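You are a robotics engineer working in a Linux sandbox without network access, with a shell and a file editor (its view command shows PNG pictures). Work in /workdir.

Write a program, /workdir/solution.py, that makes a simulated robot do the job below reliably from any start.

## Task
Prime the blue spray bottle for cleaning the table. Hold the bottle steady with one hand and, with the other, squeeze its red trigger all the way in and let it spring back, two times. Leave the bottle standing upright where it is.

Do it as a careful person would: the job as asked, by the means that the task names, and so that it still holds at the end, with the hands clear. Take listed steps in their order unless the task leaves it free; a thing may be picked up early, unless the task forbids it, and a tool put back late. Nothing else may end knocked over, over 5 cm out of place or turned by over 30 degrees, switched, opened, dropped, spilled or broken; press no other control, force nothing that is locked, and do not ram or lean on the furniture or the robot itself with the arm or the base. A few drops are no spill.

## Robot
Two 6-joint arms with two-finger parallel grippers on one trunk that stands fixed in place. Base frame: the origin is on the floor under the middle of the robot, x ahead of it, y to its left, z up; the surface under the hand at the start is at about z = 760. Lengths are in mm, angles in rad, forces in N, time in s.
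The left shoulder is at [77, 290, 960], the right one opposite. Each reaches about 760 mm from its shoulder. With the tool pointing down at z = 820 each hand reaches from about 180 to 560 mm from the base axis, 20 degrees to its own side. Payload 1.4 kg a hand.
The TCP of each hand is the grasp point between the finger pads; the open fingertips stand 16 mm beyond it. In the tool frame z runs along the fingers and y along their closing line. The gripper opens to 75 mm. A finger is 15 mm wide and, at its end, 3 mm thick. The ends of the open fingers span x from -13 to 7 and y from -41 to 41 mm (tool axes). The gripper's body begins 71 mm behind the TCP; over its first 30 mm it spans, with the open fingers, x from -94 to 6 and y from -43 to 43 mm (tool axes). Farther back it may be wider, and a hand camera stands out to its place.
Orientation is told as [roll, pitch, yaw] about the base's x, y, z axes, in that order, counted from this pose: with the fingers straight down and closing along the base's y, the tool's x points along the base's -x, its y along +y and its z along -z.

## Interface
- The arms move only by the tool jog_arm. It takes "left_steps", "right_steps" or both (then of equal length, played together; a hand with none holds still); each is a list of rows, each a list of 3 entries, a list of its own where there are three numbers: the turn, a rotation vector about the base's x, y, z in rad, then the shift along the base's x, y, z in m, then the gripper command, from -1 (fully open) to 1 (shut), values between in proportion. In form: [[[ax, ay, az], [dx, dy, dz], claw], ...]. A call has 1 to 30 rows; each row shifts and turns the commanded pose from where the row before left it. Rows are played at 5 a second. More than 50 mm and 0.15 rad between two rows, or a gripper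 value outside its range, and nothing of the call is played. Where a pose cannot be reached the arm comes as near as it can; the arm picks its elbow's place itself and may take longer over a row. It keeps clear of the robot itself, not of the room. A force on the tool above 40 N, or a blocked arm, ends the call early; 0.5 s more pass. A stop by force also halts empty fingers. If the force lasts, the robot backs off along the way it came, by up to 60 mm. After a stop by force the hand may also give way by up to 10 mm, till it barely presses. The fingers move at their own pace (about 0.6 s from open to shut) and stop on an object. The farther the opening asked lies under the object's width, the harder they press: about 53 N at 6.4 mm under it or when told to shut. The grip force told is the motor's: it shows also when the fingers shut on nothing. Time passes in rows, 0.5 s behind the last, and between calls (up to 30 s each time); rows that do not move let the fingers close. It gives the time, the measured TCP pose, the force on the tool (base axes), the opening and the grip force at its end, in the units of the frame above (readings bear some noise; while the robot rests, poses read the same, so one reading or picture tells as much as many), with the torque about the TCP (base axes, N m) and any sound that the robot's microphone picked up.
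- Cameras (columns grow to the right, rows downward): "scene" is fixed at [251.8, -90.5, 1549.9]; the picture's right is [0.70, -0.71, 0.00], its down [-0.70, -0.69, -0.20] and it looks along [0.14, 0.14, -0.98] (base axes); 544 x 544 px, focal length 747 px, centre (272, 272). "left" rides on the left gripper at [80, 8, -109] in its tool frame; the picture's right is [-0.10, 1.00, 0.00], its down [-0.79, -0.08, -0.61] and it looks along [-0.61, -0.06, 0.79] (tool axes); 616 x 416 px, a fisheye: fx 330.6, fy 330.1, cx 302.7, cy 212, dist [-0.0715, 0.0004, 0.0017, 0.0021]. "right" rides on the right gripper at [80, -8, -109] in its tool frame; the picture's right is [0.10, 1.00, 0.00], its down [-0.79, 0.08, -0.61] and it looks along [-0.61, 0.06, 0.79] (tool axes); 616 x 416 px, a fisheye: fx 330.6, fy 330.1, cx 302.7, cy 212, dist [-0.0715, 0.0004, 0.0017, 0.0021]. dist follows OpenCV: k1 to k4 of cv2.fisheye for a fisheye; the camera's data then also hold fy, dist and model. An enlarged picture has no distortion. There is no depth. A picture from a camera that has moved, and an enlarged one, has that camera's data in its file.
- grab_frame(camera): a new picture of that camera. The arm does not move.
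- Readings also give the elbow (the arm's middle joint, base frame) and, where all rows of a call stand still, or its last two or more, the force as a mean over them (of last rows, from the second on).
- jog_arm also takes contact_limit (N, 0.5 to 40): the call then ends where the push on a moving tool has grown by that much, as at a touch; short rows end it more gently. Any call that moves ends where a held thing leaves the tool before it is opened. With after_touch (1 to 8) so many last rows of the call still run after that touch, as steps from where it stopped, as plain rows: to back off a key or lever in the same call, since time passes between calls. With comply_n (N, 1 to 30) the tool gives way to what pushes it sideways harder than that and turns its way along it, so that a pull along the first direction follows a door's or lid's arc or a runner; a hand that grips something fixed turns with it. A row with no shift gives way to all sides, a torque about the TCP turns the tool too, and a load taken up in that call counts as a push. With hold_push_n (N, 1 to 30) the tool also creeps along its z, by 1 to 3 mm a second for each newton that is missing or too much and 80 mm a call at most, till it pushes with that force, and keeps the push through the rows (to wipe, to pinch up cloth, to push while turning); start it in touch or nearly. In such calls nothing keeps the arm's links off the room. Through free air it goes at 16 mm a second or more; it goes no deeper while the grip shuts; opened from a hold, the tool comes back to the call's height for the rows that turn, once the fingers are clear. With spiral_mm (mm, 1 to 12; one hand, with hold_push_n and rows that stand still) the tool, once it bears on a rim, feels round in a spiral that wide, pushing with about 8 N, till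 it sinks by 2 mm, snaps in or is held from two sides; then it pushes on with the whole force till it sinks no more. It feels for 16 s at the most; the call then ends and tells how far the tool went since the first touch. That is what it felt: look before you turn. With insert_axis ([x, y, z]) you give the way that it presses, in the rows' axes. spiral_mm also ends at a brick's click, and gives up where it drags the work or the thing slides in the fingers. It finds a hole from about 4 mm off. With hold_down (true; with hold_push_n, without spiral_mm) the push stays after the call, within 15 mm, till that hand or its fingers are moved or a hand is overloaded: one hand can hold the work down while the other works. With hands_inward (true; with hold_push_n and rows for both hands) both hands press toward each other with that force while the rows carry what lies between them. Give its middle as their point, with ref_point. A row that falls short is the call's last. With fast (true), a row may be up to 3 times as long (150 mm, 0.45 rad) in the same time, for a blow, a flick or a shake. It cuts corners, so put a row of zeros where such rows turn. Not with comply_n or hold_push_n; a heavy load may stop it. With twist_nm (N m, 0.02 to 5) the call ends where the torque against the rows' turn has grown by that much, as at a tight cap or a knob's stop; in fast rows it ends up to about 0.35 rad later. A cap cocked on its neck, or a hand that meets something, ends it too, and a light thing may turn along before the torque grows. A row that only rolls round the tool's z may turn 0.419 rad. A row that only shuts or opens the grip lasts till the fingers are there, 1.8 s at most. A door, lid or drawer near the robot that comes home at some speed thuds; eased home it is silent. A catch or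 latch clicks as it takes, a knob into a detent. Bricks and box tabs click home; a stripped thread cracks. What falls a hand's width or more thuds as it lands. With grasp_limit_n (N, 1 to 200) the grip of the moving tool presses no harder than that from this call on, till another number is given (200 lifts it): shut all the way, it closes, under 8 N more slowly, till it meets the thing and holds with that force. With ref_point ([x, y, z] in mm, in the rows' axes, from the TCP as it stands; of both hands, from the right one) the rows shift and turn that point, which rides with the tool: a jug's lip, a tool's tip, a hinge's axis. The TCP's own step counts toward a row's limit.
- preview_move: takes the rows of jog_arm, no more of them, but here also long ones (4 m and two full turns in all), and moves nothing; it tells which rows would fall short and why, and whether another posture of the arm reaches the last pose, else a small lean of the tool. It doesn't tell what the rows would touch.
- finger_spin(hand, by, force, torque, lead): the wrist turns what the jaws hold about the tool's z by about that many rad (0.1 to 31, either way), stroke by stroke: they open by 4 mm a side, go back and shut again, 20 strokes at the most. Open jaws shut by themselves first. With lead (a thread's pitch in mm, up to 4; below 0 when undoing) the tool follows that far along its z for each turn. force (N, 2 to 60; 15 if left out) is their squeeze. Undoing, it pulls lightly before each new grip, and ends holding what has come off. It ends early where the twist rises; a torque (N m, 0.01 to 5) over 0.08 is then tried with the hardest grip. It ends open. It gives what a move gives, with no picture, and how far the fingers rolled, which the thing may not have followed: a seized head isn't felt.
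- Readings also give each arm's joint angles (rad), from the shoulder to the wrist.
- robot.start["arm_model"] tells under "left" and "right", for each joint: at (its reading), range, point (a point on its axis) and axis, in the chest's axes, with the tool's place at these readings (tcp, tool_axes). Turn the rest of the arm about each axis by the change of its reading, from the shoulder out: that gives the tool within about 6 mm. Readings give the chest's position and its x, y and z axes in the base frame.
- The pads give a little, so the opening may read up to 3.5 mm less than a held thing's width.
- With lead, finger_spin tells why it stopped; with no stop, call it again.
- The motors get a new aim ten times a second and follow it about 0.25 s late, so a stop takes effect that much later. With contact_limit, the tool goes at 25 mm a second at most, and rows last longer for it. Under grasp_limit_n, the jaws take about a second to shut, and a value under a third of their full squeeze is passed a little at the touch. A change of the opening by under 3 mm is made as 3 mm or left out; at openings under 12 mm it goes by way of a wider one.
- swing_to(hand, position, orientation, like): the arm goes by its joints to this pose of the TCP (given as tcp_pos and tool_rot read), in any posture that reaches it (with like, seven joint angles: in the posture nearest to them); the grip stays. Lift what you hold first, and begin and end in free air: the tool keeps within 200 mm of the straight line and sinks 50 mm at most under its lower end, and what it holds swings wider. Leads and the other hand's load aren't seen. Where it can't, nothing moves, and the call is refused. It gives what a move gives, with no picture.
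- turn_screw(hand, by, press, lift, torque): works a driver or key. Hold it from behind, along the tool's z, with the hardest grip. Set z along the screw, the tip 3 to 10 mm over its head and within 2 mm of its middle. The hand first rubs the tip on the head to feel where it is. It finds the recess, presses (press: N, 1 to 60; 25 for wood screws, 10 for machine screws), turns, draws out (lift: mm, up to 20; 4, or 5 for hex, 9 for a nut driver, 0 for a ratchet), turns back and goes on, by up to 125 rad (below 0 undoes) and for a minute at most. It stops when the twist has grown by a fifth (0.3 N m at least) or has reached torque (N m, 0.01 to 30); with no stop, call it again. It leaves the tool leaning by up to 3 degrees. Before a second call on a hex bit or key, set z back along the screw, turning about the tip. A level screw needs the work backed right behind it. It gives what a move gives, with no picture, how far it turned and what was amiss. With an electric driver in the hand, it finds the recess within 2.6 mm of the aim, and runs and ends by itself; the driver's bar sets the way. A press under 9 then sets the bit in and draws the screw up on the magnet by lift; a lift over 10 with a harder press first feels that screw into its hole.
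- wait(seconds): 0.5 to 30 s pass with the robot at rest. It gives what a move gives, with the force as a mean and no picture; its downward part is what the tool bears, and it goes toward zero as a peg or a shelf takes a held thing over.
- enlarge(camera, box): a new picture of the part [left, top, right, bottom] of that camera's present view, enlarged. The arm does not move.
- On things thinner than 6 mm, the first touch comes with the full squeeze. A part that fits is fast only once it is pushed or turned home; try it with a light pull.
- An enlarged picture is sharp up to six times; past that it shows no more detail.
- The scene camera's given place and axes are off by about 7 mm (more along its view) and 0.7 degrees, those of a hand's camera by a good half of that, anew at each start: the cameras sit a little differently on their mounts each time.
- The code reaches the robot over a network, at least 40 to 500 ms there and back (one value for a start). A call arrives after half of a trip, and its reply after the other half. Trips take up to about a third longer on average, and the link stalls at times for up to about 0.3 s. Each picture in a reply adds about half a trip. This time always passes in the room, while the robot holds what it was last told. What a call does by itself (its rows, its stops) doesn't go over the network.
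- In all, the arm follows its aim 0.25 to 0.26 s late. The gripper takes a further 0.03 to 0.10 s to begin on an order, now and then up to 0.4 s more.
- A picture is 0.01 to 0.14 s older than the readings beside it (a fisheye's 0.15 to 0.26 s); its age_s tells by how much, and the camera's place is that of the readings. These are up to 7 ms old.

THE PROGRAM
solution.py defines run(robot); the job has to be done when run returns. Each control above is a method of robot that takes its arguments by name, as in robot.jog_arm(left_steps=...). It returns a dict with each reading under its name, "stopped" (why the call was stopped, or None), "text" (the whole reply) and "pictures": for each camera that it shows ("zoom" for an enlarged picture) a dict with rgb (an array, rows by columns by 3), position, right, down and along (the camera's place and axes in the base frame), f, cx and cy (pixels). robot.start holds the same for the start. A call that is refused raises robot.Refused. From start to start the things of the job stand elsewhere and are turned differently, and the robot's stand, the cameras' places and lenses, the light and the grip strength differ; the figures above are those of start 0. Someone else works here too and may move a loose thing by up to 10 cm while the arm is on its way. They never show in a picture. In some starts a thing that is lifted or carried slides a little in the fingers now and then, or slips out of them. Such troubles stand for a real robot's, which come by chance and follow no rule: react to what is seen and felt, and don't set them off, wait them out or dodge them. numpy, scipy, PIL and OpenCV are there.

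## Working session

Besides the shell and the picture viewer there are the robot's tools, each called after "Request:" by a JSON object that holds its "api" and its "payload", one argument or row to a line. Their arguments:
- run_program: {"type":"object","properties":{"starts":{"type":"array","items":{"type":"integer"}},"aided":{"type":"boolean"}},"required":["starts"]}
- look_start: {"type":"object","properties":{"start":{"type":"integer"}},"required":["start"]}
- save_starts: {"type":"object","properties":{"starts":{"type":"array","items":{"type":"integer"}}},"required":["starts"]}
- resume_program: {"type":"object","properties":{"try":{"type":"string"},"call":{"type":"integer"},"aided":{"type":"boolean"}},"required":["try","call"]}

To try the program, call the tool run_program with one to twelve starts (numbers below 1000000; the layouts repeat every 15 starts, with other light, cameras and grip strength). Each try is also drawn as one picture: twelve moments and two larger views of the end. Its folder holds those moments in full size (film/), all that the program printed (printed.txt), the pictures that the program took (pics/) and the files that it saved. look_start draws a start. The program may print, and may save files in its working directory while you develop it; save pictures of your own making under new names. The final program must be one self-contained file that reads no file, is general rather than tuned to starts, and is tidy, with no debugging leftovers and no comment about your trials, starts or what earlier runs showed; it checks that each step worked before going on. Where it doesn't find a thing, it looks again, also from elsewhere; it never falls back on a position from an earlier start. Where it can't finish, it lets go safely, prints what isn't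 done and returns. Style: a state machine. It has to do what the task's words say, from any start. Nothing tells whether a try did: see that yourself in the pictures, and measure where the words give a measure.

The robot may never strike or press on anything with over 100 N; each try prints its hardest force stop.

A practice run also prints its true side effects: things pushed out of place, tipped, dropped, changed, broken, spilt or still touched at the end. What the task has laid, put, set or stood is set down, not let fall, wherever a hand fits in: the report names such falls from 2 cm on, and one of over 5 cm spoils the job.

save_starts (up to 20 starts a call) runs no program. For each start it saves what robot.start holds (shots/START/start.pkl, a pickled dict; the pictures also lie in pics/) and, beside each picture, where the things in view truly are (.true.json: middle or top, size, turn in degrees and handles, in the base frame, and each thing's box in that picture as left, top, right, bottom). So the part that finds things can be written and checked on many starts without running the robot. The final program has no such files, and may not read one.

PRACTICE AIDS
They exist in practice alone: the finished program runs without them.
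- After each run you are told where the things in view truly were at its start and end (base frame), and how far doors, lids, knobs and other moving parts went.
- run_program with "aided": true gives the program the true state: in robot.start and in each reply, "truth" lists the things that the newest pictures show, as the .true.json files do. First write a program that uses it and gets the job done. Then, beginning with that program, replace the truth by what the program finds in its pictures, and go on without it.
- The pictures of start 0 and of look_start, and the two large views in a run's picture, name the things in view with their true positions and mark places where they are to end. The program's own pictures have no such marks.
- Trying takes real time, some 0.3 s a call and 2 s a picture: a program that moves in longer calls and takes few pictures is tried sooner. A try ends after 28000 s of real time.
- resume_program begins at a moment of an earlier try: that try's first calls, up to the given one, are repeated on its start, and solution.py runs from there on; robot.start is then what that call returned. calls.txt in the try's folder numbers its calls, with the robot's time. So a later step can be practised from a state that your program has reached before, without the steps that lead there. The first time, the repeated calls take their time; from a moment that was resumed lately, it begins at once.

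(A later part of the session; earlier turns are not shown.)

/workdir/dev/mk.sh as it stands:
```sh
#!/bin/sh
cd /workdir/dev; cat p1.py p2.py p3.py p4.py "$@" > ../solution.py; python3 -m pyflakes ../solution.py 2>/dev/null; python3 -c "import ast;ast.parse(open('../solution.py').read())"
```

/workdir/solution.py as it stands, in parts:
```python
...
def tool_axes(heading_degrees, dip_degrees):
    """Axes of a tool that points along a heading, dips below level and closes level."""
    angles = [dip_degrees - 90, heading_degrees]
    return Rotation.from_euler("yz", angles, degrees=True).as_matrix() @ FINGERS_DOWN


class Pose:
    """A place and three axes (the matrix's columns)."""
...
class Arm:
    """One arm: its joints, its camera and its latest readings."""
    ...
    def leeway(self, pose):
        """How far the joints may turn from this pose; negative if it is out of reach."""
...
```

```bash
cd /workdir; cat dev/p2.py dev/p3.py
```

```text
# ---------------------------------------------------------------- the arms

JOINT_SLACK = 0.003                                         # how far friction holds a joint back
JOINT_STIFFNESS = np.array([80, 80, 80, 10, 10, 10]) * 1e3  # N mm a rad
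PLINTH_EDGE = np.array([163.0, 845.0])                      # x and z; the arms stand on it


class Trouble(Exception):
    """A step did not work."""


def difference(start, end):
    """The shift and the turn from one pose to another."""
    return np.r_[end.place - start.place, rotvec_of(end.axes @ start.axes.T)]


def apart(one, other, distance, angle):
    """Whether two poses on the table differ by more than this distance or this turn."""
    change = difference(one, other)
    return np.linalg.norm(change[:2]) > distance or abs(change[5]) > angle


def joint_change(jacobian, motion):
    weights = np.array([1, 1, 1, 200, 200, 200])
    weighted = weights[:, None] * jacobian
    return np.linalg.solve(weighted.T @ weighted + 25 * np.eye(6), weighted.T @ (weights * motion))


class Arm:
    """One arm: its joints, its camera and its latest readings."""

    def __init__(self, name, start):
        self.name, self.side, self.grip = name, 1 if name == "left" else -1, OPEN
        model = start["arm_model"][name]
        chest = Pose(start["chest position"], np.transpose(start["chest axes"]))
        self.moving = np.ptp(model["range"], axis=1) > 0
        self.limits = np.array(model["range"])[self.moving].T
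        self.model_angles = np.array(model["at"])[self.moving]
        self.model_tool = chest @ Pose(model["tcp"], np.transpose(model["tool_axes"]))
        self.pivots = chest.outward(model["point"])[self.moving]
        self.hinges = np.array(model["axis"])[self.moving] @ chest.axes.T
        self.trend = np.zeros(6)    # the way each joint last turned
        self.skew = np.eye(3)       # the turn from the tool's axes as read to its true ones
        self.bottle = None          # where the bottle is by this arm's camera and readings
        self.trail = []             # the poses read on the way in to the bottle
        self.read(start)
        self.lens = Picture(start["pictures"][name])
        self.stated_mount = self.mount = self.tool.inverse() @ self.lens.camera

    def read(self, reply):
        axes = Rotation.from_euler("xyz", reply[f"{self.name}_tool_rot"]).as_matrix() @ FINGERS_DOWN
        self.reading = Pose(reply[f"{self.name}_tcp_pos"], axes)
        self.angles = np.array(reply[f"{self.name}_joint angles"])[self.moving]
        self.gap = reply[f"{self.name}_finger_gap"]
        self.force = np.array(reply.get(f"{self.name}_mean force", reply[f"{self.name}_wrist_force"]))

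    def as_true(self, pose):
        return Pose(pose.place, self.skew @ pose.axes)

    def as_read(self, pose):
        return Pose(pose.place, self.skew.T @ pose.axes)

    @property
    def tool(self):
        return self.as_true(self.reading)

    def motions(self, route):
        """The shift and turn to command for each leg of a route."""
        poses = [self.as_read(pose) for pose in route]
        return [difference(a, b) for a, b in zip(poses, poses[1:])]

    def adopt(self, seen, axes):
        """Takes over the bottle's pose as seen; any turn from its known axes is the tool's skew."""
        correction, tcp = axes @ seen.axes.T, self.reading.place
        self.skew = correction @ self.skew
        self.bottle = Pose(tcp + correction @ (seen.place - tcp), axes)

    def forward(self, angles):
        """The tool's pose at these joint angles, and its Jacobian."""
        frame, pivots, hinges = Pose(np.zeros(3), np.eye(3)), [], []
        turns = turn(self.hinges * (angles - self.model_angles)[:, None])
        for pivot, hinge, axes in zip(self.pivots, self.hinges, turns):
            pivots.append(frame.outward(pivot))
            hinges.append(frame.axes @ hinge)
            frame = frame @ Pose(pivot - axes @ pivot, axes)
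        tool = frame @ self.model_tool
        return tool, np.vstack([np.cross(hinges, tool.place - pivots).T, np.transpose(hinges)])

    def leeway(self, pose):
        """How far the joints may turn from this pose; negative if it is out of reach."""
        angles, goal = self.angles, self.as_read(pose)
        camera, radius = goal.outward(HAND_BALLS[-1, :3]), HAND_BALLS[-1, 3]
        over_plinth = np.linalg.norm(np.maximum(camera[::2] - PLINTH_EDGE, 0)) - radius
        for _ in range(20):
            tool, jacobian = self.forward(angles)
            error = difference(tool, goal)
            if np.linalg.norm(error[:3]) < 0.5 and np.linalg.norm(error[3:]) < 0.005:
                return min(np.abs(angles - self.limits).min(), over_plinth / 200)
            change = joint_change(jacobian, error)
            angles = np.clip(angles + change / max(1.0, 2 * np.abs(change).max()), *self.limits)
        return -1.0

    def take_up_slack(self, motion):
        """What to add to a motion's command for the joints that it makes turn back."""
        jacobian = self.forward(self.angles)[1]
        change = joint_change(jacobian, motion)
        trend = np.where(np.abs(change) > 0.002, np.sign(change), self.trend)
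        extra, self.trend = jacobian @ (JOINT_SLACK * (trend - self.trend)), trend
        return extra

    def braced(self, pose, force, point):
        """What to command for the soft arm to stay at a pose while it exerts a force at a point."""
        tool, jacobian = self.forward(self.angles)
        wrench = np.r_[force, np.cross(point - pose.place, force)]
        bent = self.forward(self.angles + jacobian.T @ wrench / JOINT_STIFFNESS)[0]
        return Pose(pose.place + bent.place - tool.place, bent.axes @ tool.axes.T @ pose.axes)


class Rig:
    """The robot's two arms and three cameras."""

    def __init__(self, robot):
        self.robot = robot
        self.arms = [Arm(name, robot.start) for name in HANDS]
        self.scene_lens = Picture(robot.start["pictures"]["scene"])

    @staticmethod
    def rows(arm, motions):
        return [[motion[3:].tolist(), (motion[:3] / 1000).tolist(), arm.grip] for motion in motions]

    def play(self, motions, **options):
        """Plays each arm's rows of shift and turn, then lets the arms come to rest."""
        rows = {f"{arm.name}_steps": self.rows(arm, [*steps, np.zeros(6), np.zeros(6)])
                for arm, steps in motions.items()}
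        for first in range(0, max(map(len, rows.values())), 30):
            batch = {key: value[first:first + 30] for key, value in rows.items()}
            reply = self.robot.jog_arm(**batch, **options)
            for arm in self.arms:
                arm.read(reply)
            if reply["stopped"]:
                raise Trouble(f"a move was stopped ({reply['stopped']})")
            if any("out of reach" in key for key in reply):
                raise Trouble("a pose was out of reach")

    def steer(self, routes, pace, take_up_slack=False):
        """Shifts the arms' commands together along their routes, by `pace` mm a row at most."""
        motions = {arm: [] for arm in routes}
        for leg in zip(*(arm.motions(route) for arm, route in routes.items())):
            count = 1 + int(max(max(np.linalg.norm(part[:3]) / pace, np.linalg.norm(part[3:]) / 0.1)
                                for part in leg))
            for arm, part in zip(routes, leg):
                motions[arm] += [part / count] * count
        if take_up_slack:
            for arm, steps in motions.items():
                steps[-1] = steps[-1] + arm.take_up_slack(count * steps[-1])
        self.play(motions)

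    def follow(self, routes, pace):
        """Moves the free arms together from where they are through their lists of poses."""
        self.steer({arm: [arm.tool, *route] for arm, route in routes.items()}, pace, take_up_slack=True)

    def settle(self, arm, pose, tolerance, pace=10.0):
        """Brings the tool to a pose, correcting what the soft joints leave."""
        for _ in range(6):
            if np.linalg.norm(arm.tool.place - pose.place) < tolerance:
                return
            self.follow({arm: [pose]}, pace)
        if np.linalg.norm(arm.tool.place - pose.place) > tolerance + 4:
            raise Trouble(f"the {arm.name} hand does not get to its place")

    def relax(self):
        """Takes back the force that the arms are read to exert."""
        loaded = [arm for arm in self.arms if np.linalg.norm(arm.force) > 6]
        if loaded:
            self.steer({arm: [arm.braced(arm.tool, -arm.force, arm.tool.place), arm.tool]
                        for arm in loaded}, 8.0)

    def set_grip(self, arm, grip, **options):
        arm.grip = grip
        self.play({arm: [np.zeros(6)] * 4}, **options)
        if grip == OPEN and arm.gap < 70:
            raise Trouble(f"the {arm.name} hand does not open")

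    def allows(self, arm, route):
        """Whether the robot says that it can follow this route."""
        rows = self.rows(arm, arm.motions([arm.tool, *route]))
        return not any("fall short" in key for key in self.robot.preview_move(**{f"{arm.name}_steps": rows}))

    def whole_view(self, name):
        return Picture(self.robot.grab_frame(camera=name)["pictures"][name])

    def close_up(self, name, lens, bottle, search):
        """An enlarged picture of the bottle's head and what lies within `search` of it."""
        ways = np.vstack([lens.camera.axes.T[:2], -lens.camera.axes.T[:2]])
        pixels = lens.project(bottle.outward(HEAD_MIDDLE) + (55 + search) * ways).clip(0, lens.size)
        low, high = pixels.min(axis=0), pixels.max(axis=0)
        side = int(np.clip((high - low).max(), 60, lens.size.min()))
        corner = np.clip((low + high - side) / 2, 0, lens.size - side).astype(int)
        reply = self.robot.enlarge(camera=name, box=[*corner.tolist(), *(corner + side).tolist()])
        return Picture(reply["pictures"]["zoom"])

    def sight_from_above(self, guess, search, lean_doubt=0.005, pressed=False):
        """The bottle as the scene camera sees it near a guess, or None."""
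        picture = self.close_up("scene", self.scene_lens, guess, search)
        return sight(picture, guess, search, np.array([lean_doubt, lean_doubt, 0.2]), pressed)

    def sight_from_hand(self, arm, search, lean_doubt=0.06, pressed=False):
        """The bottle as a hand's camera sees it near where that arm knows it, or None."""
        arm.lens.camera = arm.tool @ arm.mount
        picture = self.close_up(arm.name, arm.lens, arm.bottle, search)
        arm.reading = picture.camera @ arm.stated_mount.inverse()
        picture.camera = arm.tool @ arm.mount
        picture.hide([arm.tool.outward(piece) for piece in finger_pieces(arm.gap)], 1.5)
        return sight(picture, arm.bottle, search, np.full(3, lean_doubt), pressed)


# ---------------------------------------------------------------- where the hands go
# Headings are in degrees in the bottle frame: at 0 a tool points the way the nozzle does.

HOLD_HEIGHT = 120.0                             # under the shoulder, on which fingers ride up
HOLD_SHORT = 6.0                                # keeps the fingers' roots off the head
HOLD_APPROACH = ((100, 35), (55, 12), (30, 3))  # distance short of the hold, and height over it
PUSH_APPROACH = (75, 40, 15, 5)                 # distance of the fingertips from the trigger
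PUSH_END = (-10, TRIGGER_TRAVEL)                 # the farthest that the pusher is sent
TRIGGER_SPOT = np.array([54.5, 0.0, 173.0])     # the fingertips' middle as they touch the trigger
DIPS = (4, 6, 8, 10, 12, 15, 18, 22, 26, 32)    # degrees


def hold_pose(heading, dip, short=0.0, lift=0.0):
    place = (HOLD_HEIGHT + lift) * UP - (HOLD_SHORT + short) * level_direction(heading)
    return Pose(place, tool_axes(heading, dip))


def push_pose(heading, dip, short=0.0, angle=0.0):
    """The pose with the fingertips this far short of the trigger, which is pressed by this angle."""
    axes = tool_axes(heading, dip)
    tip = trigger_swing(angle).outward(TRIGGER_SPOT) + [short, 0.0, 0.0]
    return Pose(tip - axes @ FINGERTIP, axes)


def lookout_pose(arm):
    """Above the bottle's height and out of the scene camera's way, looking over the table."""
    return Pose([290.0, 240.0 * arm.side, TABLE_Z + BOTTLE_HEIGHT + 70], tool_axes(-25 * arm.side, 55))


def least_dip(arm, pose_of, heading, offsets, leeway):
    """The flattest dip at which the arm reaches pose_of(heading, dip, *offset) for all offsets."""
    for dip in DIPS:
        if all(arm.leeway(arm.bottle @ pose_of(heading, dip, *offset)) > leeway for offset in offsets):
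            return dip
    return None


def hold_options(arm):
    """Cost, heading and first pose of each way in which this arm can take hold of the bottle."""
    outreach = (arm.bottle.place - arm.pivots[0]) @ arm.bottle.axes
    straight = np.degrees(np.arctan2(outreach[1], outreach[0]))
    for heading in arm.side * np.arange(30, 91, 5):
        dips = [least_dip(arm, hold_pose, heading, [offset], 0.1) for offset in (*HOLD_APPROACH, (0, 0))]
        if all(dips) and dips[-1] <= 12:
            swing_out = max(0.0, arm.side * (straight - heading))   # toward what stands beside the robot
            cost = 3 * swing_out + 0.7 * abs(abs(heading) - 60) + 3 * dips[-1] + dips[1] + dips[0] / 3
            yield cost, heading, hold_pose(heading, dips[0], *HOLD_APPROACH[0])


def push_options(arm):
    """Cost, heading and first pose of each way in which this arm can push the trigger."""
    for heading in -arm.side * np.array([145, 150, 155, 160, 165, 195, 205]):
        last, first = (least_dip(arm, push_pose, heading, [offset], 0.15)
                       for offset in (PUSH_END, PUSH_APPROACH[:1]))
        if last and first and last <= 18:
            cost = 2 * abs(abs(heading) - 160) + 3 * last + first
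            yield cost, heading, push_pose(heading, first, PUSH_APPROACH[0])


def crowding(poses, bottle):
    """How far a hand at these poses comes into the room wanted round the bottle and over the table."""
    balls = bottle.inward(np.array([pose.outward(HAND_BALLS[:, :3]) for pose in poses]))
    aside = np.linalg.norm(balls[..., :2], axis=-1) - BOTTLE_RADIUS
    above = balls[..., 2] - BOTTLE_HEIGHT
    apart = np.where((aside > 0) & (above > 0), np.hypot(aside, above), np.maximum(aside, above))
    room = np.minimum(apart, balls[..., 2]) - HAND_BALLS[:, 3]
    return np.maximum(35 - room.min(axis=1), 0)


def routes_to(arm, goal, bottle):
    """The routes that the arm reaches to a goal; those that keep best clear of the bottle first."""
    def away(pose, by, lift):
        outward = (pose.place - bottle.place) * [1, 1, 0]
        return pose.shifted(by * outward / np.linalg.norm(outward) + lift * UP)

    candidates = []
    for first, second, lift in product((0, 40), (0, 35, 70), (0, 50, 100)):
        route = [away(arm.tool, first, lift / 2), away(arm.tool.toward(goal, 0.55), second, lift), goal]
        poses = [a.toward(b, share) for a, b in zip([arm.tool, *route], route)
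                 for share in (0.25, 0.5, 0.75, 1.0)]
        candidates.append(((crowding(poses, bottle) ** 2).sum() + first + second + lift, route, poses))
    for _, route, poses in sorted(candidates, key=lambda candidate: candidate[0]):
        if all(arm.leeway(pose) > 0.02 for pose in poses[1::2]):
            yield route
```

```bash
cd /workdir; cat dev/p4.py; cat dev/gen.py; cat dev/dbg.py
```

```text
# ---------------------------------------------------------------- the job

SQUEEZES = 2
MOST_TROUBLES = 6
GRIP_FORCE = 25.0                   # N
SEATING_FORCE = 2.0                 # N, keeps the bottle's foot flat on the table
HELD_GAPS = (48.0, 70.0)            # the openings at which the fingers are on the body
FULLY_IN = TRIGGER_TRAVEL - np.radians(2)
FULLY_OUT = np.radians(3.5)
FIRM_PUSH, MOST_PUSH = 14, 22       # N
STROKE = ([(share * TRIGGER_TRAVEL, push) for share, push in ((0, 1), (0.25, 3.5), (0.5, 5), (0.75, 7))]
          + [(TRIGGER_TRAVEL, push) for push in range(10, MOST_PUSH + 1, 2)])


class State(Enum):
    CALIBRATE = "calibrate"
    LOCATE = "locate"
    RISE = "rise"
    STAGE = "stage"
    APPROACH = "approach"
    GRIP = "grip"
    AIM = "aim"
    PRESS = "press"
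    RELEASE = "release"
    WITHDRAW = "withdraw"
    VERIFY = "verify"
    DONE = "done"


class Job:
    """One method for each state; each gives the next state or raises Trouble."""

    def __init__(self, robot):
        self.robot, self.rig = robot, Rig(robot)
        self.bottle = None              # its pose in the room
        self.holder = self.pusher = None
        self.headings, self.dips = {}, {}   # of each arm, in the bottle frame
        self.failed_headings = []
        self.held = None                # the holder's pose with the bottle at rest in it
        self.stroke = []                # the two hands' commands so far in this squeeze
        self.squeezes = self.troubles = 0
        self.risen = False

    @property
    def ending(self):
        return self.squeezes == SQUEEZES or self.troubles >= MOST_TROUBLES

    def after_trouble(self, state, trouble):
        print(f"{state.value}: {trouble}")
        self.troubles += 1
        if state in (State.APPROACH, State.GRIP):
            self.failed_headings.append(self.headings[self.holder])
        if state in (State.AIM, State.PRESS):
            self.failed_headings.append(self.headings[self.pusher])
        if state is State.VERIFY:
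            return State.DONE
        if self.troubles > MOST_TROUBLES + 2 or (self.ending and state is State.RISE):
            return State.VERIFY
        return State.WITHDRAW

    # ------------------------------------------------------------ seeing

    def find_from_above(self):
        """The bottle's pose by the scene camera, sought first where it was; None if not seen."""
        sighting = self.bottle and self.rig.sight_from_above(self.bottle, 15)
        if not sighting:
            rough = search_table(self.rig.whole_view("scene"))
            sighting = rough and self.rig.sight_from_above(rough, 25)
        return sighting and sighting.bottle

    def find_from_hands(self):
        """The bottle's pose by a hand's camera, sought all over the table; None if not seen."""
        for arm in self.rig.arms:
            arm.skew = np.eye(3)
            arm.bottle = search_table(self.rig.whole_view(arm.name))
            sighting = arm.bottle and self.rig.sight_from_hand(arm, 40, lean_doubt=0.15)
            if sighting:
                nozzle = sighting.bottle.axes[:, 0]
                return Pose([*sighting.bottle.outward(COLLAR)[:2], TABLE_Z],
                            turn(np.arctan2(nozzle[1], nozzle[0]) * UP))
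        return None

    def was_moved(self):
        """Looks from above again; whether the bottle stands elsewhere than it was thought to."""
        before, self.bottle = self.bottle, self.find_from_above() or self.bottle
        return apart(before, self.bottle, 15, 0.15)

    def look(self, arm, search):
        """Corrects what an arm knows of the bottle's place and of its own skew."""
        sighting = self.rig.sight_from_hand(arm, search) or self.rig.sight_from_hand(arm, search + 15, 0.12)
        if not sighting:
            raise Trouble(f"the {arm.name} hand's camera does not see the bottle")
        shift = sighting.bottle.outward(COLLAR) - arm.bottle.outward(COLLAR)
        arm.adopt(sighting.bottle, self.bottle.axes)
        if np.linalg.norm(shift) > search + 15 or np.linalg.norm(rotvec_of(arm.skew)) > 0.25:
            raise Trouble("the bottle is not where it was")

    def trigger_angle(self):
        """How far the trigger is pressed, by the camera that sees it best; None if none does."""
        sightings = [self.rig.sight_from_above(self.bottle, 15, 0.02, pressed=True)]
        if not sightings[0] or sightings[0].trigger_length < 18:
            sightings += [self.rig.sight_from_hand(arm, 12, 0.03, pressed=True) for arm in self.rig.arms]
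        best = max(filter(None, sightings), key=lambda sighting: sighting.trigger_length, default=None)
        return best.angle if best and best.trigger_length >= 10 else None

    def trigger_stuck(self):
        angle = self.trigger_angle()
        return angle is not None and angle > FULLY_OUT

    # ------------------------------------------------------------ moving

    def way_in(self, arm, options):
        """The heading and route of the best option that the robot can follow."""
        def cost(option):
            return option[0] + 30 * sum(abs(option[1] - failed) < 8 for failed in self.failed_headings)

        for _, heading, pose in sorted(options, key=cost):
            for route in islice(routes_to(arm, self.bottle @ pose, self.bottle), 2):
                if self.rig.allows(arm, route):
                    return heading, route
        raise Trouble(f"the {arm.name} hand has no way to the bottle")

    def flattest(self, arm, pose_of, offset, *later_offsets):
        """pose_of at an offset, with the flattest dip at which the arm also reaches the later ones."""
        dip = least_dip(arm, pose_of, self.headings[arm], (offset, *later_offsets), 0.07)
        if dip is None:
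            raise Trouble(f"the {arm.name} hand does not reach the bottle")
        self.dips[arm] = dip
        return pose_of(self.headings[arm], dip, *offset)

    def line_up(self, arm, pose_of, *offsets):
        """Brings a hand to a pose in the bottle frame, till its camera says that it is there."""
        for _ in range(3):
            pose = self.flattest(arm, pose_of, *offsets)
            self.rig.settle(arm, arm.bottle @ pose, 2.5)
            self.look(arm, 15)
            if np.linalg.norm(arm.bottle.inward(arm.tool.place) - pose.place) < 5:
                arm.trail.append(arm.reading)
                return
        raise Trouble(f"the {arm.name} hand does not line up with the bottle")

    def pushing(self, short=0.0, angle=0.0):
        """The pusher's pose this far short of the trigger, which is pressed by this angle."""
        arm = self.pusher
        return arm.bottle @ push_pose(self.headings[arm], self.dips[arm], short, angle)

    def fingertip(self):
        """Where the pusher's fingertips are in the frame of the bottle, which goes with the holder."""
        drift = self.holder.tool.place - self.held.place
        return self.pusher.bottle.inward(self.pusher.tool.outward(FINGERTIP) - drift)

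    def stroke_commands(self, angle, push, trim, aside):
        """The holder's and the pusher's commands for this push at this angle of the trigger."""
        holder, pusher = self.holder, self.pusher
        spot = trigger_swing(angle).outward(TRIGGER_SPOT)
        way = np.cross([0.0, 1.0, 0.0], spot - TRIGGER_PIVOT)
        force = pusher.bottle.axes @ (push * way / np.linalg.norm(way))
        resistance = trim - force * [1, 1, 0] - SEATING_FORCE * UP
        pose = self.pushing(angle=angle).shifted(aside * pusher.bottle.axes[:, 1])
        return (holder.braced(self.held, resistance, holder.bottle.outward(spot)),
                pusher.braced(pose, force, pusher.bottle.outward(spot)))

    def command_stroke(self, commands, pace):
        self.rig.steer(dict(zip((self.holder, self.pusher), zip(*commands))), pace)

    # ------------------------------------------------------------ the states

    def calibrate(self):
        for arm in self.rig.arms:
            shift, contrast = find_mount_shift(arm.lens, arm.tool, arm.gap)
            if contrast > 0.4:
                arm.mount = arm.stated_mount.shifted(shift)
        return State.LOCATE

    def locate(self):
        self.bottle = self.find_from_above() or (self.find_from_hands() if self.risen else None)
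        if self.bottle:
            return State.STAGE
        if self.risen:
            raise Trouble("no camera sees the bottle")
        return State.RISE

    def rise(self):
        """Lifts both hands straight up, then takes them aside."""
        routes = {}
        for arm in self.rig.arms:
            arm.skew, goal = np.eye(3), lookout_pose(arm)
            via = Pose([*arm.tool.place[:2], goal.place[2]], arm.tool.toward(goal, 0.4).axes)
            if arm.leeway(via) < 0.02:
                via = Pose(via.place, goal.axes)
            routes[arm] = [via, goal]
        self.rig.follow(routes, 25.0)
        self.risen = True
        return State.VERIFY if self.ending else State.LOCATE

    def stage(self):
        """Shares out the roles and brings both hands before the bottle."""
        for arm in self.rig.arms:
            arm.bottle, arm.skew = self.bottle, np.eye(3)
        for holder, pusher in permutations(self.rig.arms):
            pushes = list(push_options(pusher))
            holds = pushes and list(hold_options(holder))
            if holds:
                break
        else:
            raise Trouble("the hands do not reach the bottle and its trigger")
        self.holder, self.pusher, self.risen = holder, pusher, False
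        self.headings[holder], hold_route = self.way_in(holder, holds)
        self.headings[pusher], push_route = self.way_in(pusher, pushes)
        for legs in (slice(0, 2), slice(2, 3)):
            self.rig.follow({holder: hold_route[legs], pusher: push_route[legs]}, 25.0)
            if self.was_moved():
                return State.LOCATE
        return State.APPROACH

    def approach(self):
        """Puts the holder's open fingers round the bottle's body."""
        arm = self.holder
        arm.trail = [arm.reading]
        self.look(arm, 50)
        for offset in HOLD_APPROACH[1:]:
            self.line_up(arm, hold_pose, offset)
        self.rig.settle(arm, arm.bottle @ self.flattest(arm, hold_pose, (0, 0)), 2.5)
        return State.GRIP

    def grip(self):
        arm, before = self.holder, self.holder.tool
        self.rig.set_grip(arm, SHUT, grasp_limit_n=GRIP_FORCE)
        self.check_hold(before)
        self.held = arm.tool
        seen = self.rig.sight_from_above(self.bottle, 15)
        self.bottle = seen.bottle if seen else self.bottle
        return State.AIM

    def check_hold(self, pose):
        if not HELD_GAPS[0] < self.holder.gap < HELD_GAPS[1]:
            raise Trouble("the fingers are not on the bottle's body")
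        if np.linalg.norm(self.holder.tool.place - pose.place) > 12:
            raise Trouble("the bottle is not held steady")

    def aim(self):
        """Brings the pusher's shut fingertips just before the trigger."""
        arm = self.pusher
        _, far, near, last = PUSH_APPROACH
        if not arm.trail:
            arm.trail = [arm.reading]
            self.look(arm, 50)
            self.line_up(arm, push_pose, (far, 0))
            self.rig.set_grip(arm, SHUT)
        self.line_up(arm, push_pose, (near, 0), PUSH_END)
        self.rig.settle(arm, self.pushing(last), 2.0, pace=4.0)
        return State.PRESS

    def press(self):
        """Pushes harder step by step, the holder bracing alike, till the trigger is at its stop."""
        self.stroke = [(self.holder.tool, self.pusher.tool)]
        trim, aside, seen = np.zeros(3), 0.0, None
        for angle, push in STROKE:
            trim = trim + 0.3 * (self.held.place - self.holder.tool.place) * [1, 1, 0]
            self.stroke.append(self.stroke_commands(angle, push, trim, aside))
            self.command_stroke(self.stroke[-2:], 6.0)
            if push >= FIRM_PUSH:
                before, seen = seen, self.trigger_angle()
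                if self.at_stop(push, before, seen):
                    self.squeezes += 1
                    return State.RELEASE
            self.check_hold(self.held)
            tip = self.fingertip()
            if abs(tip[1]) > 9 or tip[0] < 18:
                raise Trouble("the fingertips are off the trigger")
            aside -= 0.7 * (tip[1] - np.clip(tip[1], -1.5, 1.5))
        raise Trouble("the trigger does not go all the way in")

    def at_stop(self, push, before, seen):
        """Whether the trigger is right in, and more push took it no farther."""
        if seen is None:
            end = trigger_swing(TRIGGER_TRAVEL).outward(TRIGGER_SPOT)
            return push >= MOST_PUSH - 2 and 18 < self.fingertip()[0] < end[0]
        still = before is not None and seen - before < np.radians(0.7)
        return seen > FULLY_IN and (still or push == MOST_PUSH)

    def release(self):
        """Takes the push back the way it was built up, and sees the trigger spring out."""
        self.command_stroke(self.stroke[::-1], 15.0)
        self.rig.follow({self.holder: [self.held], self.pusher: [self.pushing(PUSH_APPROACH[2])]}, 10.0)
        if self.trigger_stuck():
            raise Trouble("the trigger has not sprung back")
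        return State.WITHDRAW if self.ending else State.AIM

    def withdraw(self):
        """Takes the pusher away, then opens the holder and takes it away, each the way it came."""
        self.rig.relax()
        for arm in filter(None, (self.pusher, self.holder)):
            if arm is self.holder and arm.grip == SHUT:
                arm.trail.append(arm.reading)
                self.rig.set_grip(arm, OPEN)
            route, arm.trail = [arm.as_true(pose) for pose in reversed(arm.trail)], []
            if route:
                self.rig.follow({arm: route}, 10.0)
            if arm.grip == SHUT:
                self.rig.set_grip(arm, OPEN)
        return State.RISE if self.ending or not self.bottle else State.LOCATE

    def verify(self):
        if self.squeezes < SQUEEZES:
            print(f"Not done: the trigger was squeezed {self.squeezes} of {SQUEEZES} times.")
            return State.DONE
        seen = self.find_from_above() or self.find_from_hands()
        if not seen or apart(seen, self.bottle, 40, 0.45):
            print("Not done: the trigger was squeezed, but the bottle is not seen upright in its place.")
        elif self.trigger_stuck():
            print("Not done: the trigger has not sprung back.")
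        else:
            print(f"Done: the trigger was squeezed {SQUEEZES} times and the bottle stands upright.")
        return State.DONE


def run(robot):
    job, state = Job(robot), State.CALIBRATE
    while state is not State.DONE:
        try:
            state = getattr(job, state.value)()
        except (Trouble, robot.Refused) as trouble:
            state = job.after_trouble(state, trouble)

# ---- development only: displace the bottle first, then run the job from a stale estimate
MODES={(450,5):(70,70,20,'stale'),(538,0):(0,-100,-25,'blind'),(404,-50):(70,-70,0,'blind'),(610,0):(30,80,0,'stale'),
       (500,58):(-95,0,-20,'noscene'),(426,50):(90,0,-15,'hands'),(431,0):(0,0,0,'presstrouble'),(500,90):(0,-90,25,'blindlate'),(413,0):(0,0,0,'offtrigger'),(500,57):(0,0,0,'nosceneatall')}
def _run(robot):
    c=next(t for t in robot.start['truth'] if t['name']=='spray bottle')['centre']
    dx,dy,yaw,mode=MODES[round(c[0]),round(c[1])];say('MODE',mode)
    job,state=Job(robot),State.CALIBRATE
    rig=job.rig
    if dx or dy or yaw:
        while state is not State.AIM: state=getattr(job,state.value)()
        H,P=job.holder,job.pusher
        rig.follow({P:[P.tool.shifted([0,-30,130]),lookout_pose(P)]},25.)
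        a=H.tool;goal=Pose(a.place+[dx,dy,0],turn(np.radians(yaw)*UP)@a.axes)
        back=lambda p,d,l:p.shifted(-d*p.axes[:,2]*[1,1,0]+l*UP)
        for dip in range(0,12,2):
            g=Pose(goal.place,goal.axes@turn([0,-np.radians(dip),0]))
        rig.follow({H:[a.shifted(12*UP),goal.shifted(12*UP)]},12.);rig.follow({H:[goal.shifted(-1*UP)]},3.)
        rig.set_grip(H,OPEN);rig.follow({H:[back(H.tool,45,5)]},10.)
        t=H.tool;rig.follow({H:[Pose(back(t,45,35).place,turn(0.3*t.axes[:,1])@t.axes)]},10.);H.trail=[]
        job.rise();job.risen=False;state=State.STAGE;say('DISPLACED')
    if mode=='blind':
        n=[2];wm=job.was_moved
        def w():
            n[0]-=1
            return False if n[0]>=0 else wm()
        job.was_moved=w
    if mode=='blindlate':
        n=[1];wm=job.was_moved
        def w():
            n[0]-=1
            return False if n[0]>=0 else wm()
        job.was_moved=w
    if mode in('noscene','hands'):
        n=[1 if mode=='noscene' else 4];fa=job.find_from_above
        def f():
            n[0]-=1
            return None if n[0]>=0 else fa()
        job.find_from_above=f;state=State.LOCATE
    if mode=='nosceneatall':
        rig.sight_from_above=lambda *a,**k:None
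    if mode=='presstrouble':
        n=[4];ft=job.fingertip
        def f():
            n[0]-=1
            return np.zeros(3) if n[0]==0 else ft()
        job.fingertip=f
    if mode=='offtrigger':
        n=[1];pr=job.press
        def f():
            n[0]-=1
            if n[0]==0:
                job.pusher.bottle=job.pusher.bottle.shifted([-11,0,0]);rig.settle(job.pusher,job.pushing(5),2.)
            return pr()
        job.press=f
    while state is not State.DONE:
        try: state=getattr(job,state.value)()
        except (Trouble,robot.Refused) as trouble: state=job.after_trouble(state,trouble)


# ---- development only
import pickle
np.set_printoptions(precision=1, suppress=True, linewidth=220)
LOG=[]; OUT=[]
def say(*a): OUT.append(' '.join(map(str,a)))
class Spy:
    def __init__(s,r): s.r=r; s.start=r.start; s.Refused=r.Refused; s.truth=r.start.get('truth'); s.n=0; s.t=0
    def __getattr__(s,k):
        f=getattr(s.r,k)
        def g(**a):
            r=f(**a); s.n+=1; s.t=r.get('time',s.t)
            if r.get('truth'): s.truth=r['truth']
            if k=='preview_move' or r.get('stopped') or any('reach' in x for x in r): say('   ',k,r['text'][-300:] if k=='preview_move' else [(x,r[x]) for x in r if 'reach' in x or x=='stopped'])
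            LOG.append((k,a,r)); return r
        return g
def TR(spy):
    if not spy.truth: return ''
    T={t['name']:t for t in spy.truth}
    return ' '.join(f"{k[-6:]}={T[k].get('centre')}{'/%s'%T[k]['now'] if 'now' in T[k] else '/%s/%s'%(T[k].get('yaw'),T[k].get('tilt'))}" for k in('spray bottle','trigger') if k in T)
def CAM(): return next(l[1].get('camera') for l in LOG[::-1] if l[0]!='sight')
_S=Sighting.__init__
def S2(s,picture,guess,*a):
    _S(s,picture,guess,*a); LOG.append(('sight',(picture.camera.place,picture.camera.axes,guess.place,guess.axes,a,np.packbits(picture.hidden)),{}))
    say(f'   #{SPY.n} see {CAM()} d={s.bottle.outward(COLLAR)-guess.outward(COLLAR)} rot={np.degrees(rotvec_of(s.bottle.axes@guess.axes.T))} ang={np.degrees(s.angle):.1f} m={s.match:.2f} n=/{s.trigger_length}',TR(SPY) if CAM()=='scene' else '')
Sighting.__init__=S2
_F=Rig.follow
def F2(s,routes,pace):
    try: _F(s,routes,pace)
    finally:
        for arm,r in routes.items():
            e=difference(r[-1],arm.tool);say(f'   #{SPY.n} t={SPY.t} {arm.name} at {arm.tool.place} err {e[:3]} {np.degrees(e[3:])} F {arm.force} gap {arm.gap}')
Rig.follow=F2
_C=Job.command_stroke
def C2(j,c,p):
    try: _C(j,c,p)
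    finally:
        H,P=j.holder,j.pusher
        say(f'   #{SPY.n} TIP',P.bottle.inward(P.tool.outward(FINGERTIP)),'HOLD',np.r_[1,1,1,57,57,57]*difference(j.held,H.tool),'F',P.force,H.force,H.gap)
Job.command_stroke=C2
def wrap(name):
    f=getattr(Job,name)
    def g(j):
        say(name.upper(),f't={SPY.t}',[int(h) for h in j.headings.values()],list(j.dips.values()),*[np.degrees(rotvec_of(a.skew)) for a in j.rig.arms]); return f(j)
    setattr(Job,name,g)
for st in State:
    if st is not State.DONE: wrap(st.value)
_A=Job.after_trouble
def A2(j,s,t): say('TROUBLE',s,t); return _A(j,s,t)
Job.after_trouble=A2
_run=run
def run(robot):
    global SPY
    SPY=Spy(robot)
    try: _run(SPY)
    finally:
        open('trace.txt','w').write('\n'.join(OUT)+'\n'); pickle.dump((SPY.start,LOG),open('log.pkl','wb'))
```

```bash
cd /workdir; sh dev/mk.sh; ls runs/015_start88/pics; cat dev/mont.py; cat runs/015_start88/trace.txt | head -40
```

```text
000_left.json
000_left.png
000_right.json
000_right.png
000_scene.json
000_scene.png
001_scene.json
001_scene.png
003_scene.json
003_scene.png
004_left.json
004_left.png
005_zoom.json
005_zoom.png
006_right.json
006_right.png
007_zoom.json
007_zoom.png
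010_scene.json
010_scene.png
011_left.json
011_left.png
012_zoom.json
012_zoom.png
013_right.json
013_right.png
016_scene.json
016_scene.png
017_left.json
017_left.png
018_zoom.json
018_zoom.png
019_right.json
019_right.png
022_scene.json
022_scene.png
023_left.json
023_left.png
024_zoom.json
024_zoom.png
025_right.json
025_right.png
028_scene.json
028_scene.png
029_left.json
029_left.png
030_zoom.json
030_zoom.png
031_right.json
031_right.png
034_scene.json
034_scene.png
035_left.json
035_left.png
036_zoom.json
036_zoom.png
038_right.json
038_right.png
import sys
from PIL import Image
cols=int(sys.argv[1]); fs=sys.argv[2:]
ims=[Image.open(f).convert('RGB') for f in fs]
w=max(i.width for i in ims);h=max(i.height for i in ims)
M=Image.new('RGB',(w*cols,h*((len(ims)+cols-1)//cols)))
for k,i in enumerate(ims): M.paste(i,(k%cols*w,k//cols*h))
M.save('/workdir/m0.png')
MODE nosceneatall
CALIBRATE t=0 [] [] [0. 0. 0.] [0. 0. 0.]
LOCATE t=0 [] [] [0. 0. 0.] [0. 0. 0.]
RISE t=0 [] [] [0. 0. 0.] [0. 0. 0.]
   #2 t=5.6 left at [ 290.9  241.1 1071. ] err [0.9 1.1 0. ] [ 0.3 -0.   0.5] F [ 1.9 -1.1  3.3] gap 75.0
   #2 t=5.6 right at [ 290.1 -241.8 1071.9] err [ 0.1 -1.8  0.9] [-0.2 -0.  -0. ] F [0.9 1.4 3.2] gap 75.0
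LOCATE t=5.6 [] [] [0. 0. 0.] [0. 0. 0.]
   #5 see left d=[ -5.6 -45.   37.3] rot=[-23.2   6.   -1.3] ang=0.0 m=0.00 n=/0 
   #5 see left d=[ -4.2 -46.3  36.6] rot=[-20.6   5.6  -3.9] ang=0.0 m=0.00 n=/0 
   #5 see left d=[ -5.2 -45.2  37.2] rot=[-23.9   6.1   0.2] ang=0.0 m=0.00 n=/0 
   #7 see right d=[ 28.7  38.1 -13.3] rot=[-14.8   4.4   1.7] ang=0.0 m=0.42 n=/12 
   #7 see right d=[13.7 20.9 -1.1] rot=[-4.3  2.   1.1] ang=0.0 m=0.43 n=/5 
   #7 see right d=[ 4.8 10.   0.1] rot=[-16.3  12.4   6.5] ang=0.0 m=0.47 n=/5 
TROUBLE State.LOCATE no camera sees the bottle
WITHDRAW t=5.6 [] [] [0. 0. 0.] [0. 0. 0.]
RISE t=5.6 [] [] [0. 0. 0.] [0. 0. 0.]
   #8 t=14.6 left at [ 290.   238.6 1070.8] err [ 0.  -1.4 -0.2] [-0.4  0.1 -0.5] F [ 1.4 -0.6  1.9] gap 75.0
   #8 t=14.6 right at [ 290.1 -239.7 1071.1] err [0.1 0.3 0.1] [-0.2 -0.   0.1] F [ 2.  -1.1  2.6] gap 75.0
LOCATE t=14.6 [] [] [0. 0. 0.] [0. 0. 0.]
   #11 see left d=[  6.5 -58.3  30.9] rot=[-15.9  -0.3 -17.7] ang=0.0 m=0.30 n=/0 
   #11 see left d=[  2.4 -54.5  32.9] rot=[-18.    0.4 -16.1] ang=0.0 m=0.28 n=/0 
   #11 see left d=[  1.1 -53.6  33.4] rot=[-17.7   0.2 -16.6] ang=0.0 m=0.27 n=/0 
TROUBLE State.LOCATE no camera sees the bottle
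WITHDRAW t=14.6 [] [] [0. 0. 0.] [0. 0. 0.]
RISE t=14.6 [] [] [0. 0. 0.] [0. 0. 0.]
   #13 t=23.6 left at [ 290.3  239.7 1070.4] err [ 0.3 -0.3 -0.6] [-0.1 -0.1 -0.4] F [1.4 0.5 1.2] gap 75.0
   #13 t=23.6 right at [ 290.  -239.5 1070.9] err [ 0.   0.5 -0.1] [0.5 0.2 0.2] F [-0.2  1.3 -0. ] gap 75.0
LOCATE t=23.6 [] [] [0. 0. 0.] [0. 0. 0.]
   #16 see left d=[-11.8 -43.5  37.4] rot=[ -6.7 -12.   -7.3] ang=0.0 m=0.00 n=/0 
   #16 see left d=[-14.4 -39.7  40.7] rot=[-27.6   2.1 -18.8] ang=0.0 m=0.34 n=/0 
   #16 see left d=[-14.4 -41.2  38.3] rot=[ -4.1 -14.9  -6.2] ang=0.0 m=0.00 n=/0 
TROUBLE State.LOCATE no camera sees the bottle
WITHDRAW t=23.6 [] [] [0. 0. 0.] [0. 0. 0.]
RISE t=23.6 [] [] [0. 0. 0.] [0. 0. 0.]
   #18 t=34.1 left at [ 289.9  239.2 1070.2] err [-0.1 -0.8 -0.8] [-0.1  0.   0. ] F [1.2 1.  1.4] gap 75.0
   #18 t=34.1 right at [ 290.2 -239.7 1071.2] err [0.2 0.3 0.2] [ 0.1 -0.3  0.1] F [ 2.  -0.8  2.5] gap 75.0
LOCATE t=34.1 [] [] [0. 0. 0.] [0. 0. 0.]
   #21 see left d=[-12.3 -39.1  38.1] rot=[-9.9 -9.  -7.4] ang=0.0 m=0.00 n=/0 
   #21 see left d=[ -6.8 -43.1  37. ] rot=[-19.2   2.3 -13.3] ang=0.0 m=0.39 n=/0 
   #21 see left d=[-10.4 -39.3  39.4] rot=[-26.7   3.9 -17.8] ang=0.0 m=0.31 n=/0 
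```

View /workdir/runs/015_start88/pics/004_left.png

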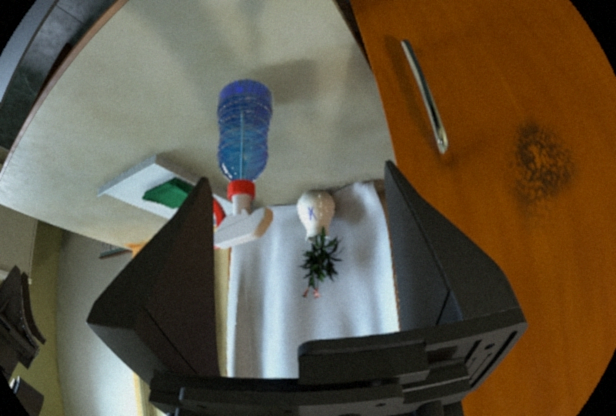

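View /workdir/runs/015_start88/pics/006_right.png

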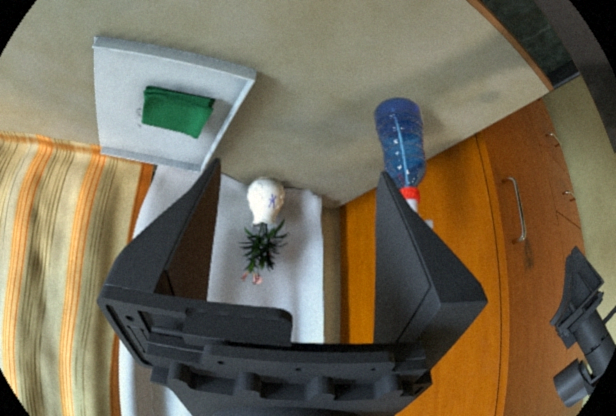

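```bash
cd /workdir; ls shots | head -30; cat > /tmp/lk.py <<'E'
import pickle,sys
sys.path.insert(0,'/workdir')
from solution import *
st=pickle.load(open('/workdir/shots/1/start.pkl','rb'))
A=Arm('left',st)
for x,y,z in ((290,240,1071),(290,200,1071),(320,240,1071),(320,240,1100),(290,240,1120),(260,240,1071)):
  for h in (-15,-25,-40):
    print(x,y,z,h,[ (d,round(A.leeway(Pose([x,y,z],tool_axes(h,d))),2)) for d in (20,25,30,35,40,45,55)])
E
python3 /tmp/lk.py
```

```text
0
1
10
11
12
13
14
15
16
17
18
19
2
20
21
22
23
24
25
26
27
28
29
3
4
5
6
7
8
9
290 240 1071 -15 [(20, np.float64(0.51)), (25, np.float64(0.59)), (30, np.float64(0.67)), (35, np.float64(0.75)), (40, np.float64(0.68)), (45, np.float64(0.59)), (55, np.float64(0.42))]
290 240 1071 -25 [(20, np.float64(0.54)), (25, np.float64(0.62)), (30, np.float64(0.69)), (35, np.float64(0.75)), (40, np.float64(0.66)), (45, np.float64(0.58)), (55, np.float64(0.41))]
290 240 1071 -40 [(20, np.float64(0.67)), (25, np.float64(0.74)), (30, np.float64(0.73)), (35, np.float64(0.65)), (40, np.float64(0.57)), (45, np.float64(0.5)), (55, np.float64(0.35))]
290 200 1071 -15 [(20, np.float64(0.59)), (25, np.float64(0.66)), (30, np.float64(0.74)), (35, np.float64(0.79)), (40, np.float64(0.7)), (45, np.float64(0.61)), (55, np.float64(0.44))]
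290 200 1071 -25 [(20, np.float64(0.57)), (25, np.float64(0.65)), (30, np.float64(0.72)), (35, np.float64(0.8)), (40, np.float64(0.71)), (45, np.float64(0.62)), (55, np.float64(0.45))]
290 200 1071 -40 [(20, np.float64(0.64)), (25, np.float64(0.71)), (30, np.float64(0.78)), (35, np.float64(0.76)), (40, np.float64(0.67)), (45, np.float64(0.58)), (55, np.float64(0.42))]
320 240 1071 -15 [(20, np.float64(0.63)), (25, np.float64(0.71)), (30, np.float64(0.79)), (35, np.float64(0.85)), (40, np.float64(0.75)), (45, np.float64(0.66)), (55, np.float64(0.47))]
320 240 1071 -25 [(20, np.float64(0.64)), (25, np.float64(0.73)), (30, np.float64(0.81)), (35, np.float64(0.83)), (40, np.float64(0.73)), (45, np.float64(0.64)), (55, np.float64(0.45))]
320 240 1071 -40 [(20, np.float64(0.71)), (25, np.float64(0.78)), (30, np.float64(0.82)), (35, np.float64(0.72)), (40, np.float64(0.63)), (45, np.float64(0.55)), (55, np.float64(0.39))]
320 240 1100 -15 [(20, np.float64(0.68)), (25, np.float64(0.75)), (30, np.float64(0.83)), (35, np.float64(0.75)), (40, np.float64(0.65)), (45, np.float64(0.55)), (55, np.float64(0.36))]
320 240 1100 -25 [(20, np.float64(0.71)), (25, np.float64(0.78)), (30, np.float64(0.83)), (35, np.float64(0.73)), (40, np.float64(0.63)), (45, np.float64(0.53)), (55, np.float64(0.34))]
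320 240 1100 -40 [(20, np.float64(0.71)), (25, np.float64(0.78)), (30, np.float64(0.72)), (35, np.float64(0.62)), (40, np.float64(0.53)), (45, np.float64(0.44)), (55, np.float64(0.28))]
290 240 1120 -15 [(20, np.float64(0.61)), (25, np.float64(0.68)), (30, np.float64(0.71)), (35, np.float64(0.62)), (40, np.float64(0.52)), (45, np.float64(0.43)), (55, np.float64(0.25))]
290 240 1120 -25 [(20, np.float64(0.63)), (25, np.float64(0.71)), (30, np.float64(0.69)), (35, np.float64(0.6)), (40, np.float64(0.5)), (45, np.float64(0.41)), (55, np.float64(0.23))]
290 240 1120 -40 [(20, np.float64(0.67)), (25, np.float64(0.67)), (30, np.float64(0.57)), (35, np.float64(0.49)), (40, np.float64(0.4)), (45, np.float64(0.33)), (55, np.float64(0.17))]
260 240 1071 -15 [(20, np.float64(0.39)), (25, np.float64(0.48)), (30, np.float64(0.56)), (35, np.float64(0.65)), (40, np.float64(0.6)), (45, np.float64(0.52)), (55, np.float64(0.37))]
260 240 1071 -25 [(20, np.float64(0.42)), (25, np.float64(0.5)), (30, np.float64(0.58)), (35, np.float64(0.66)), (40, np.float64(0.58)), (45, np.float64(0.51)), (55, np.float64(0.36))]
260 240 1071 -40 [(20, np.float64(0.58)), (25, np.float64(0.64)), (30, np.float64(0.62)), (35, np.float64(0.55)), (40, np.float64(0.49)), (45, np.float64(0.43)), (55, np.float64(0.31))]
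```

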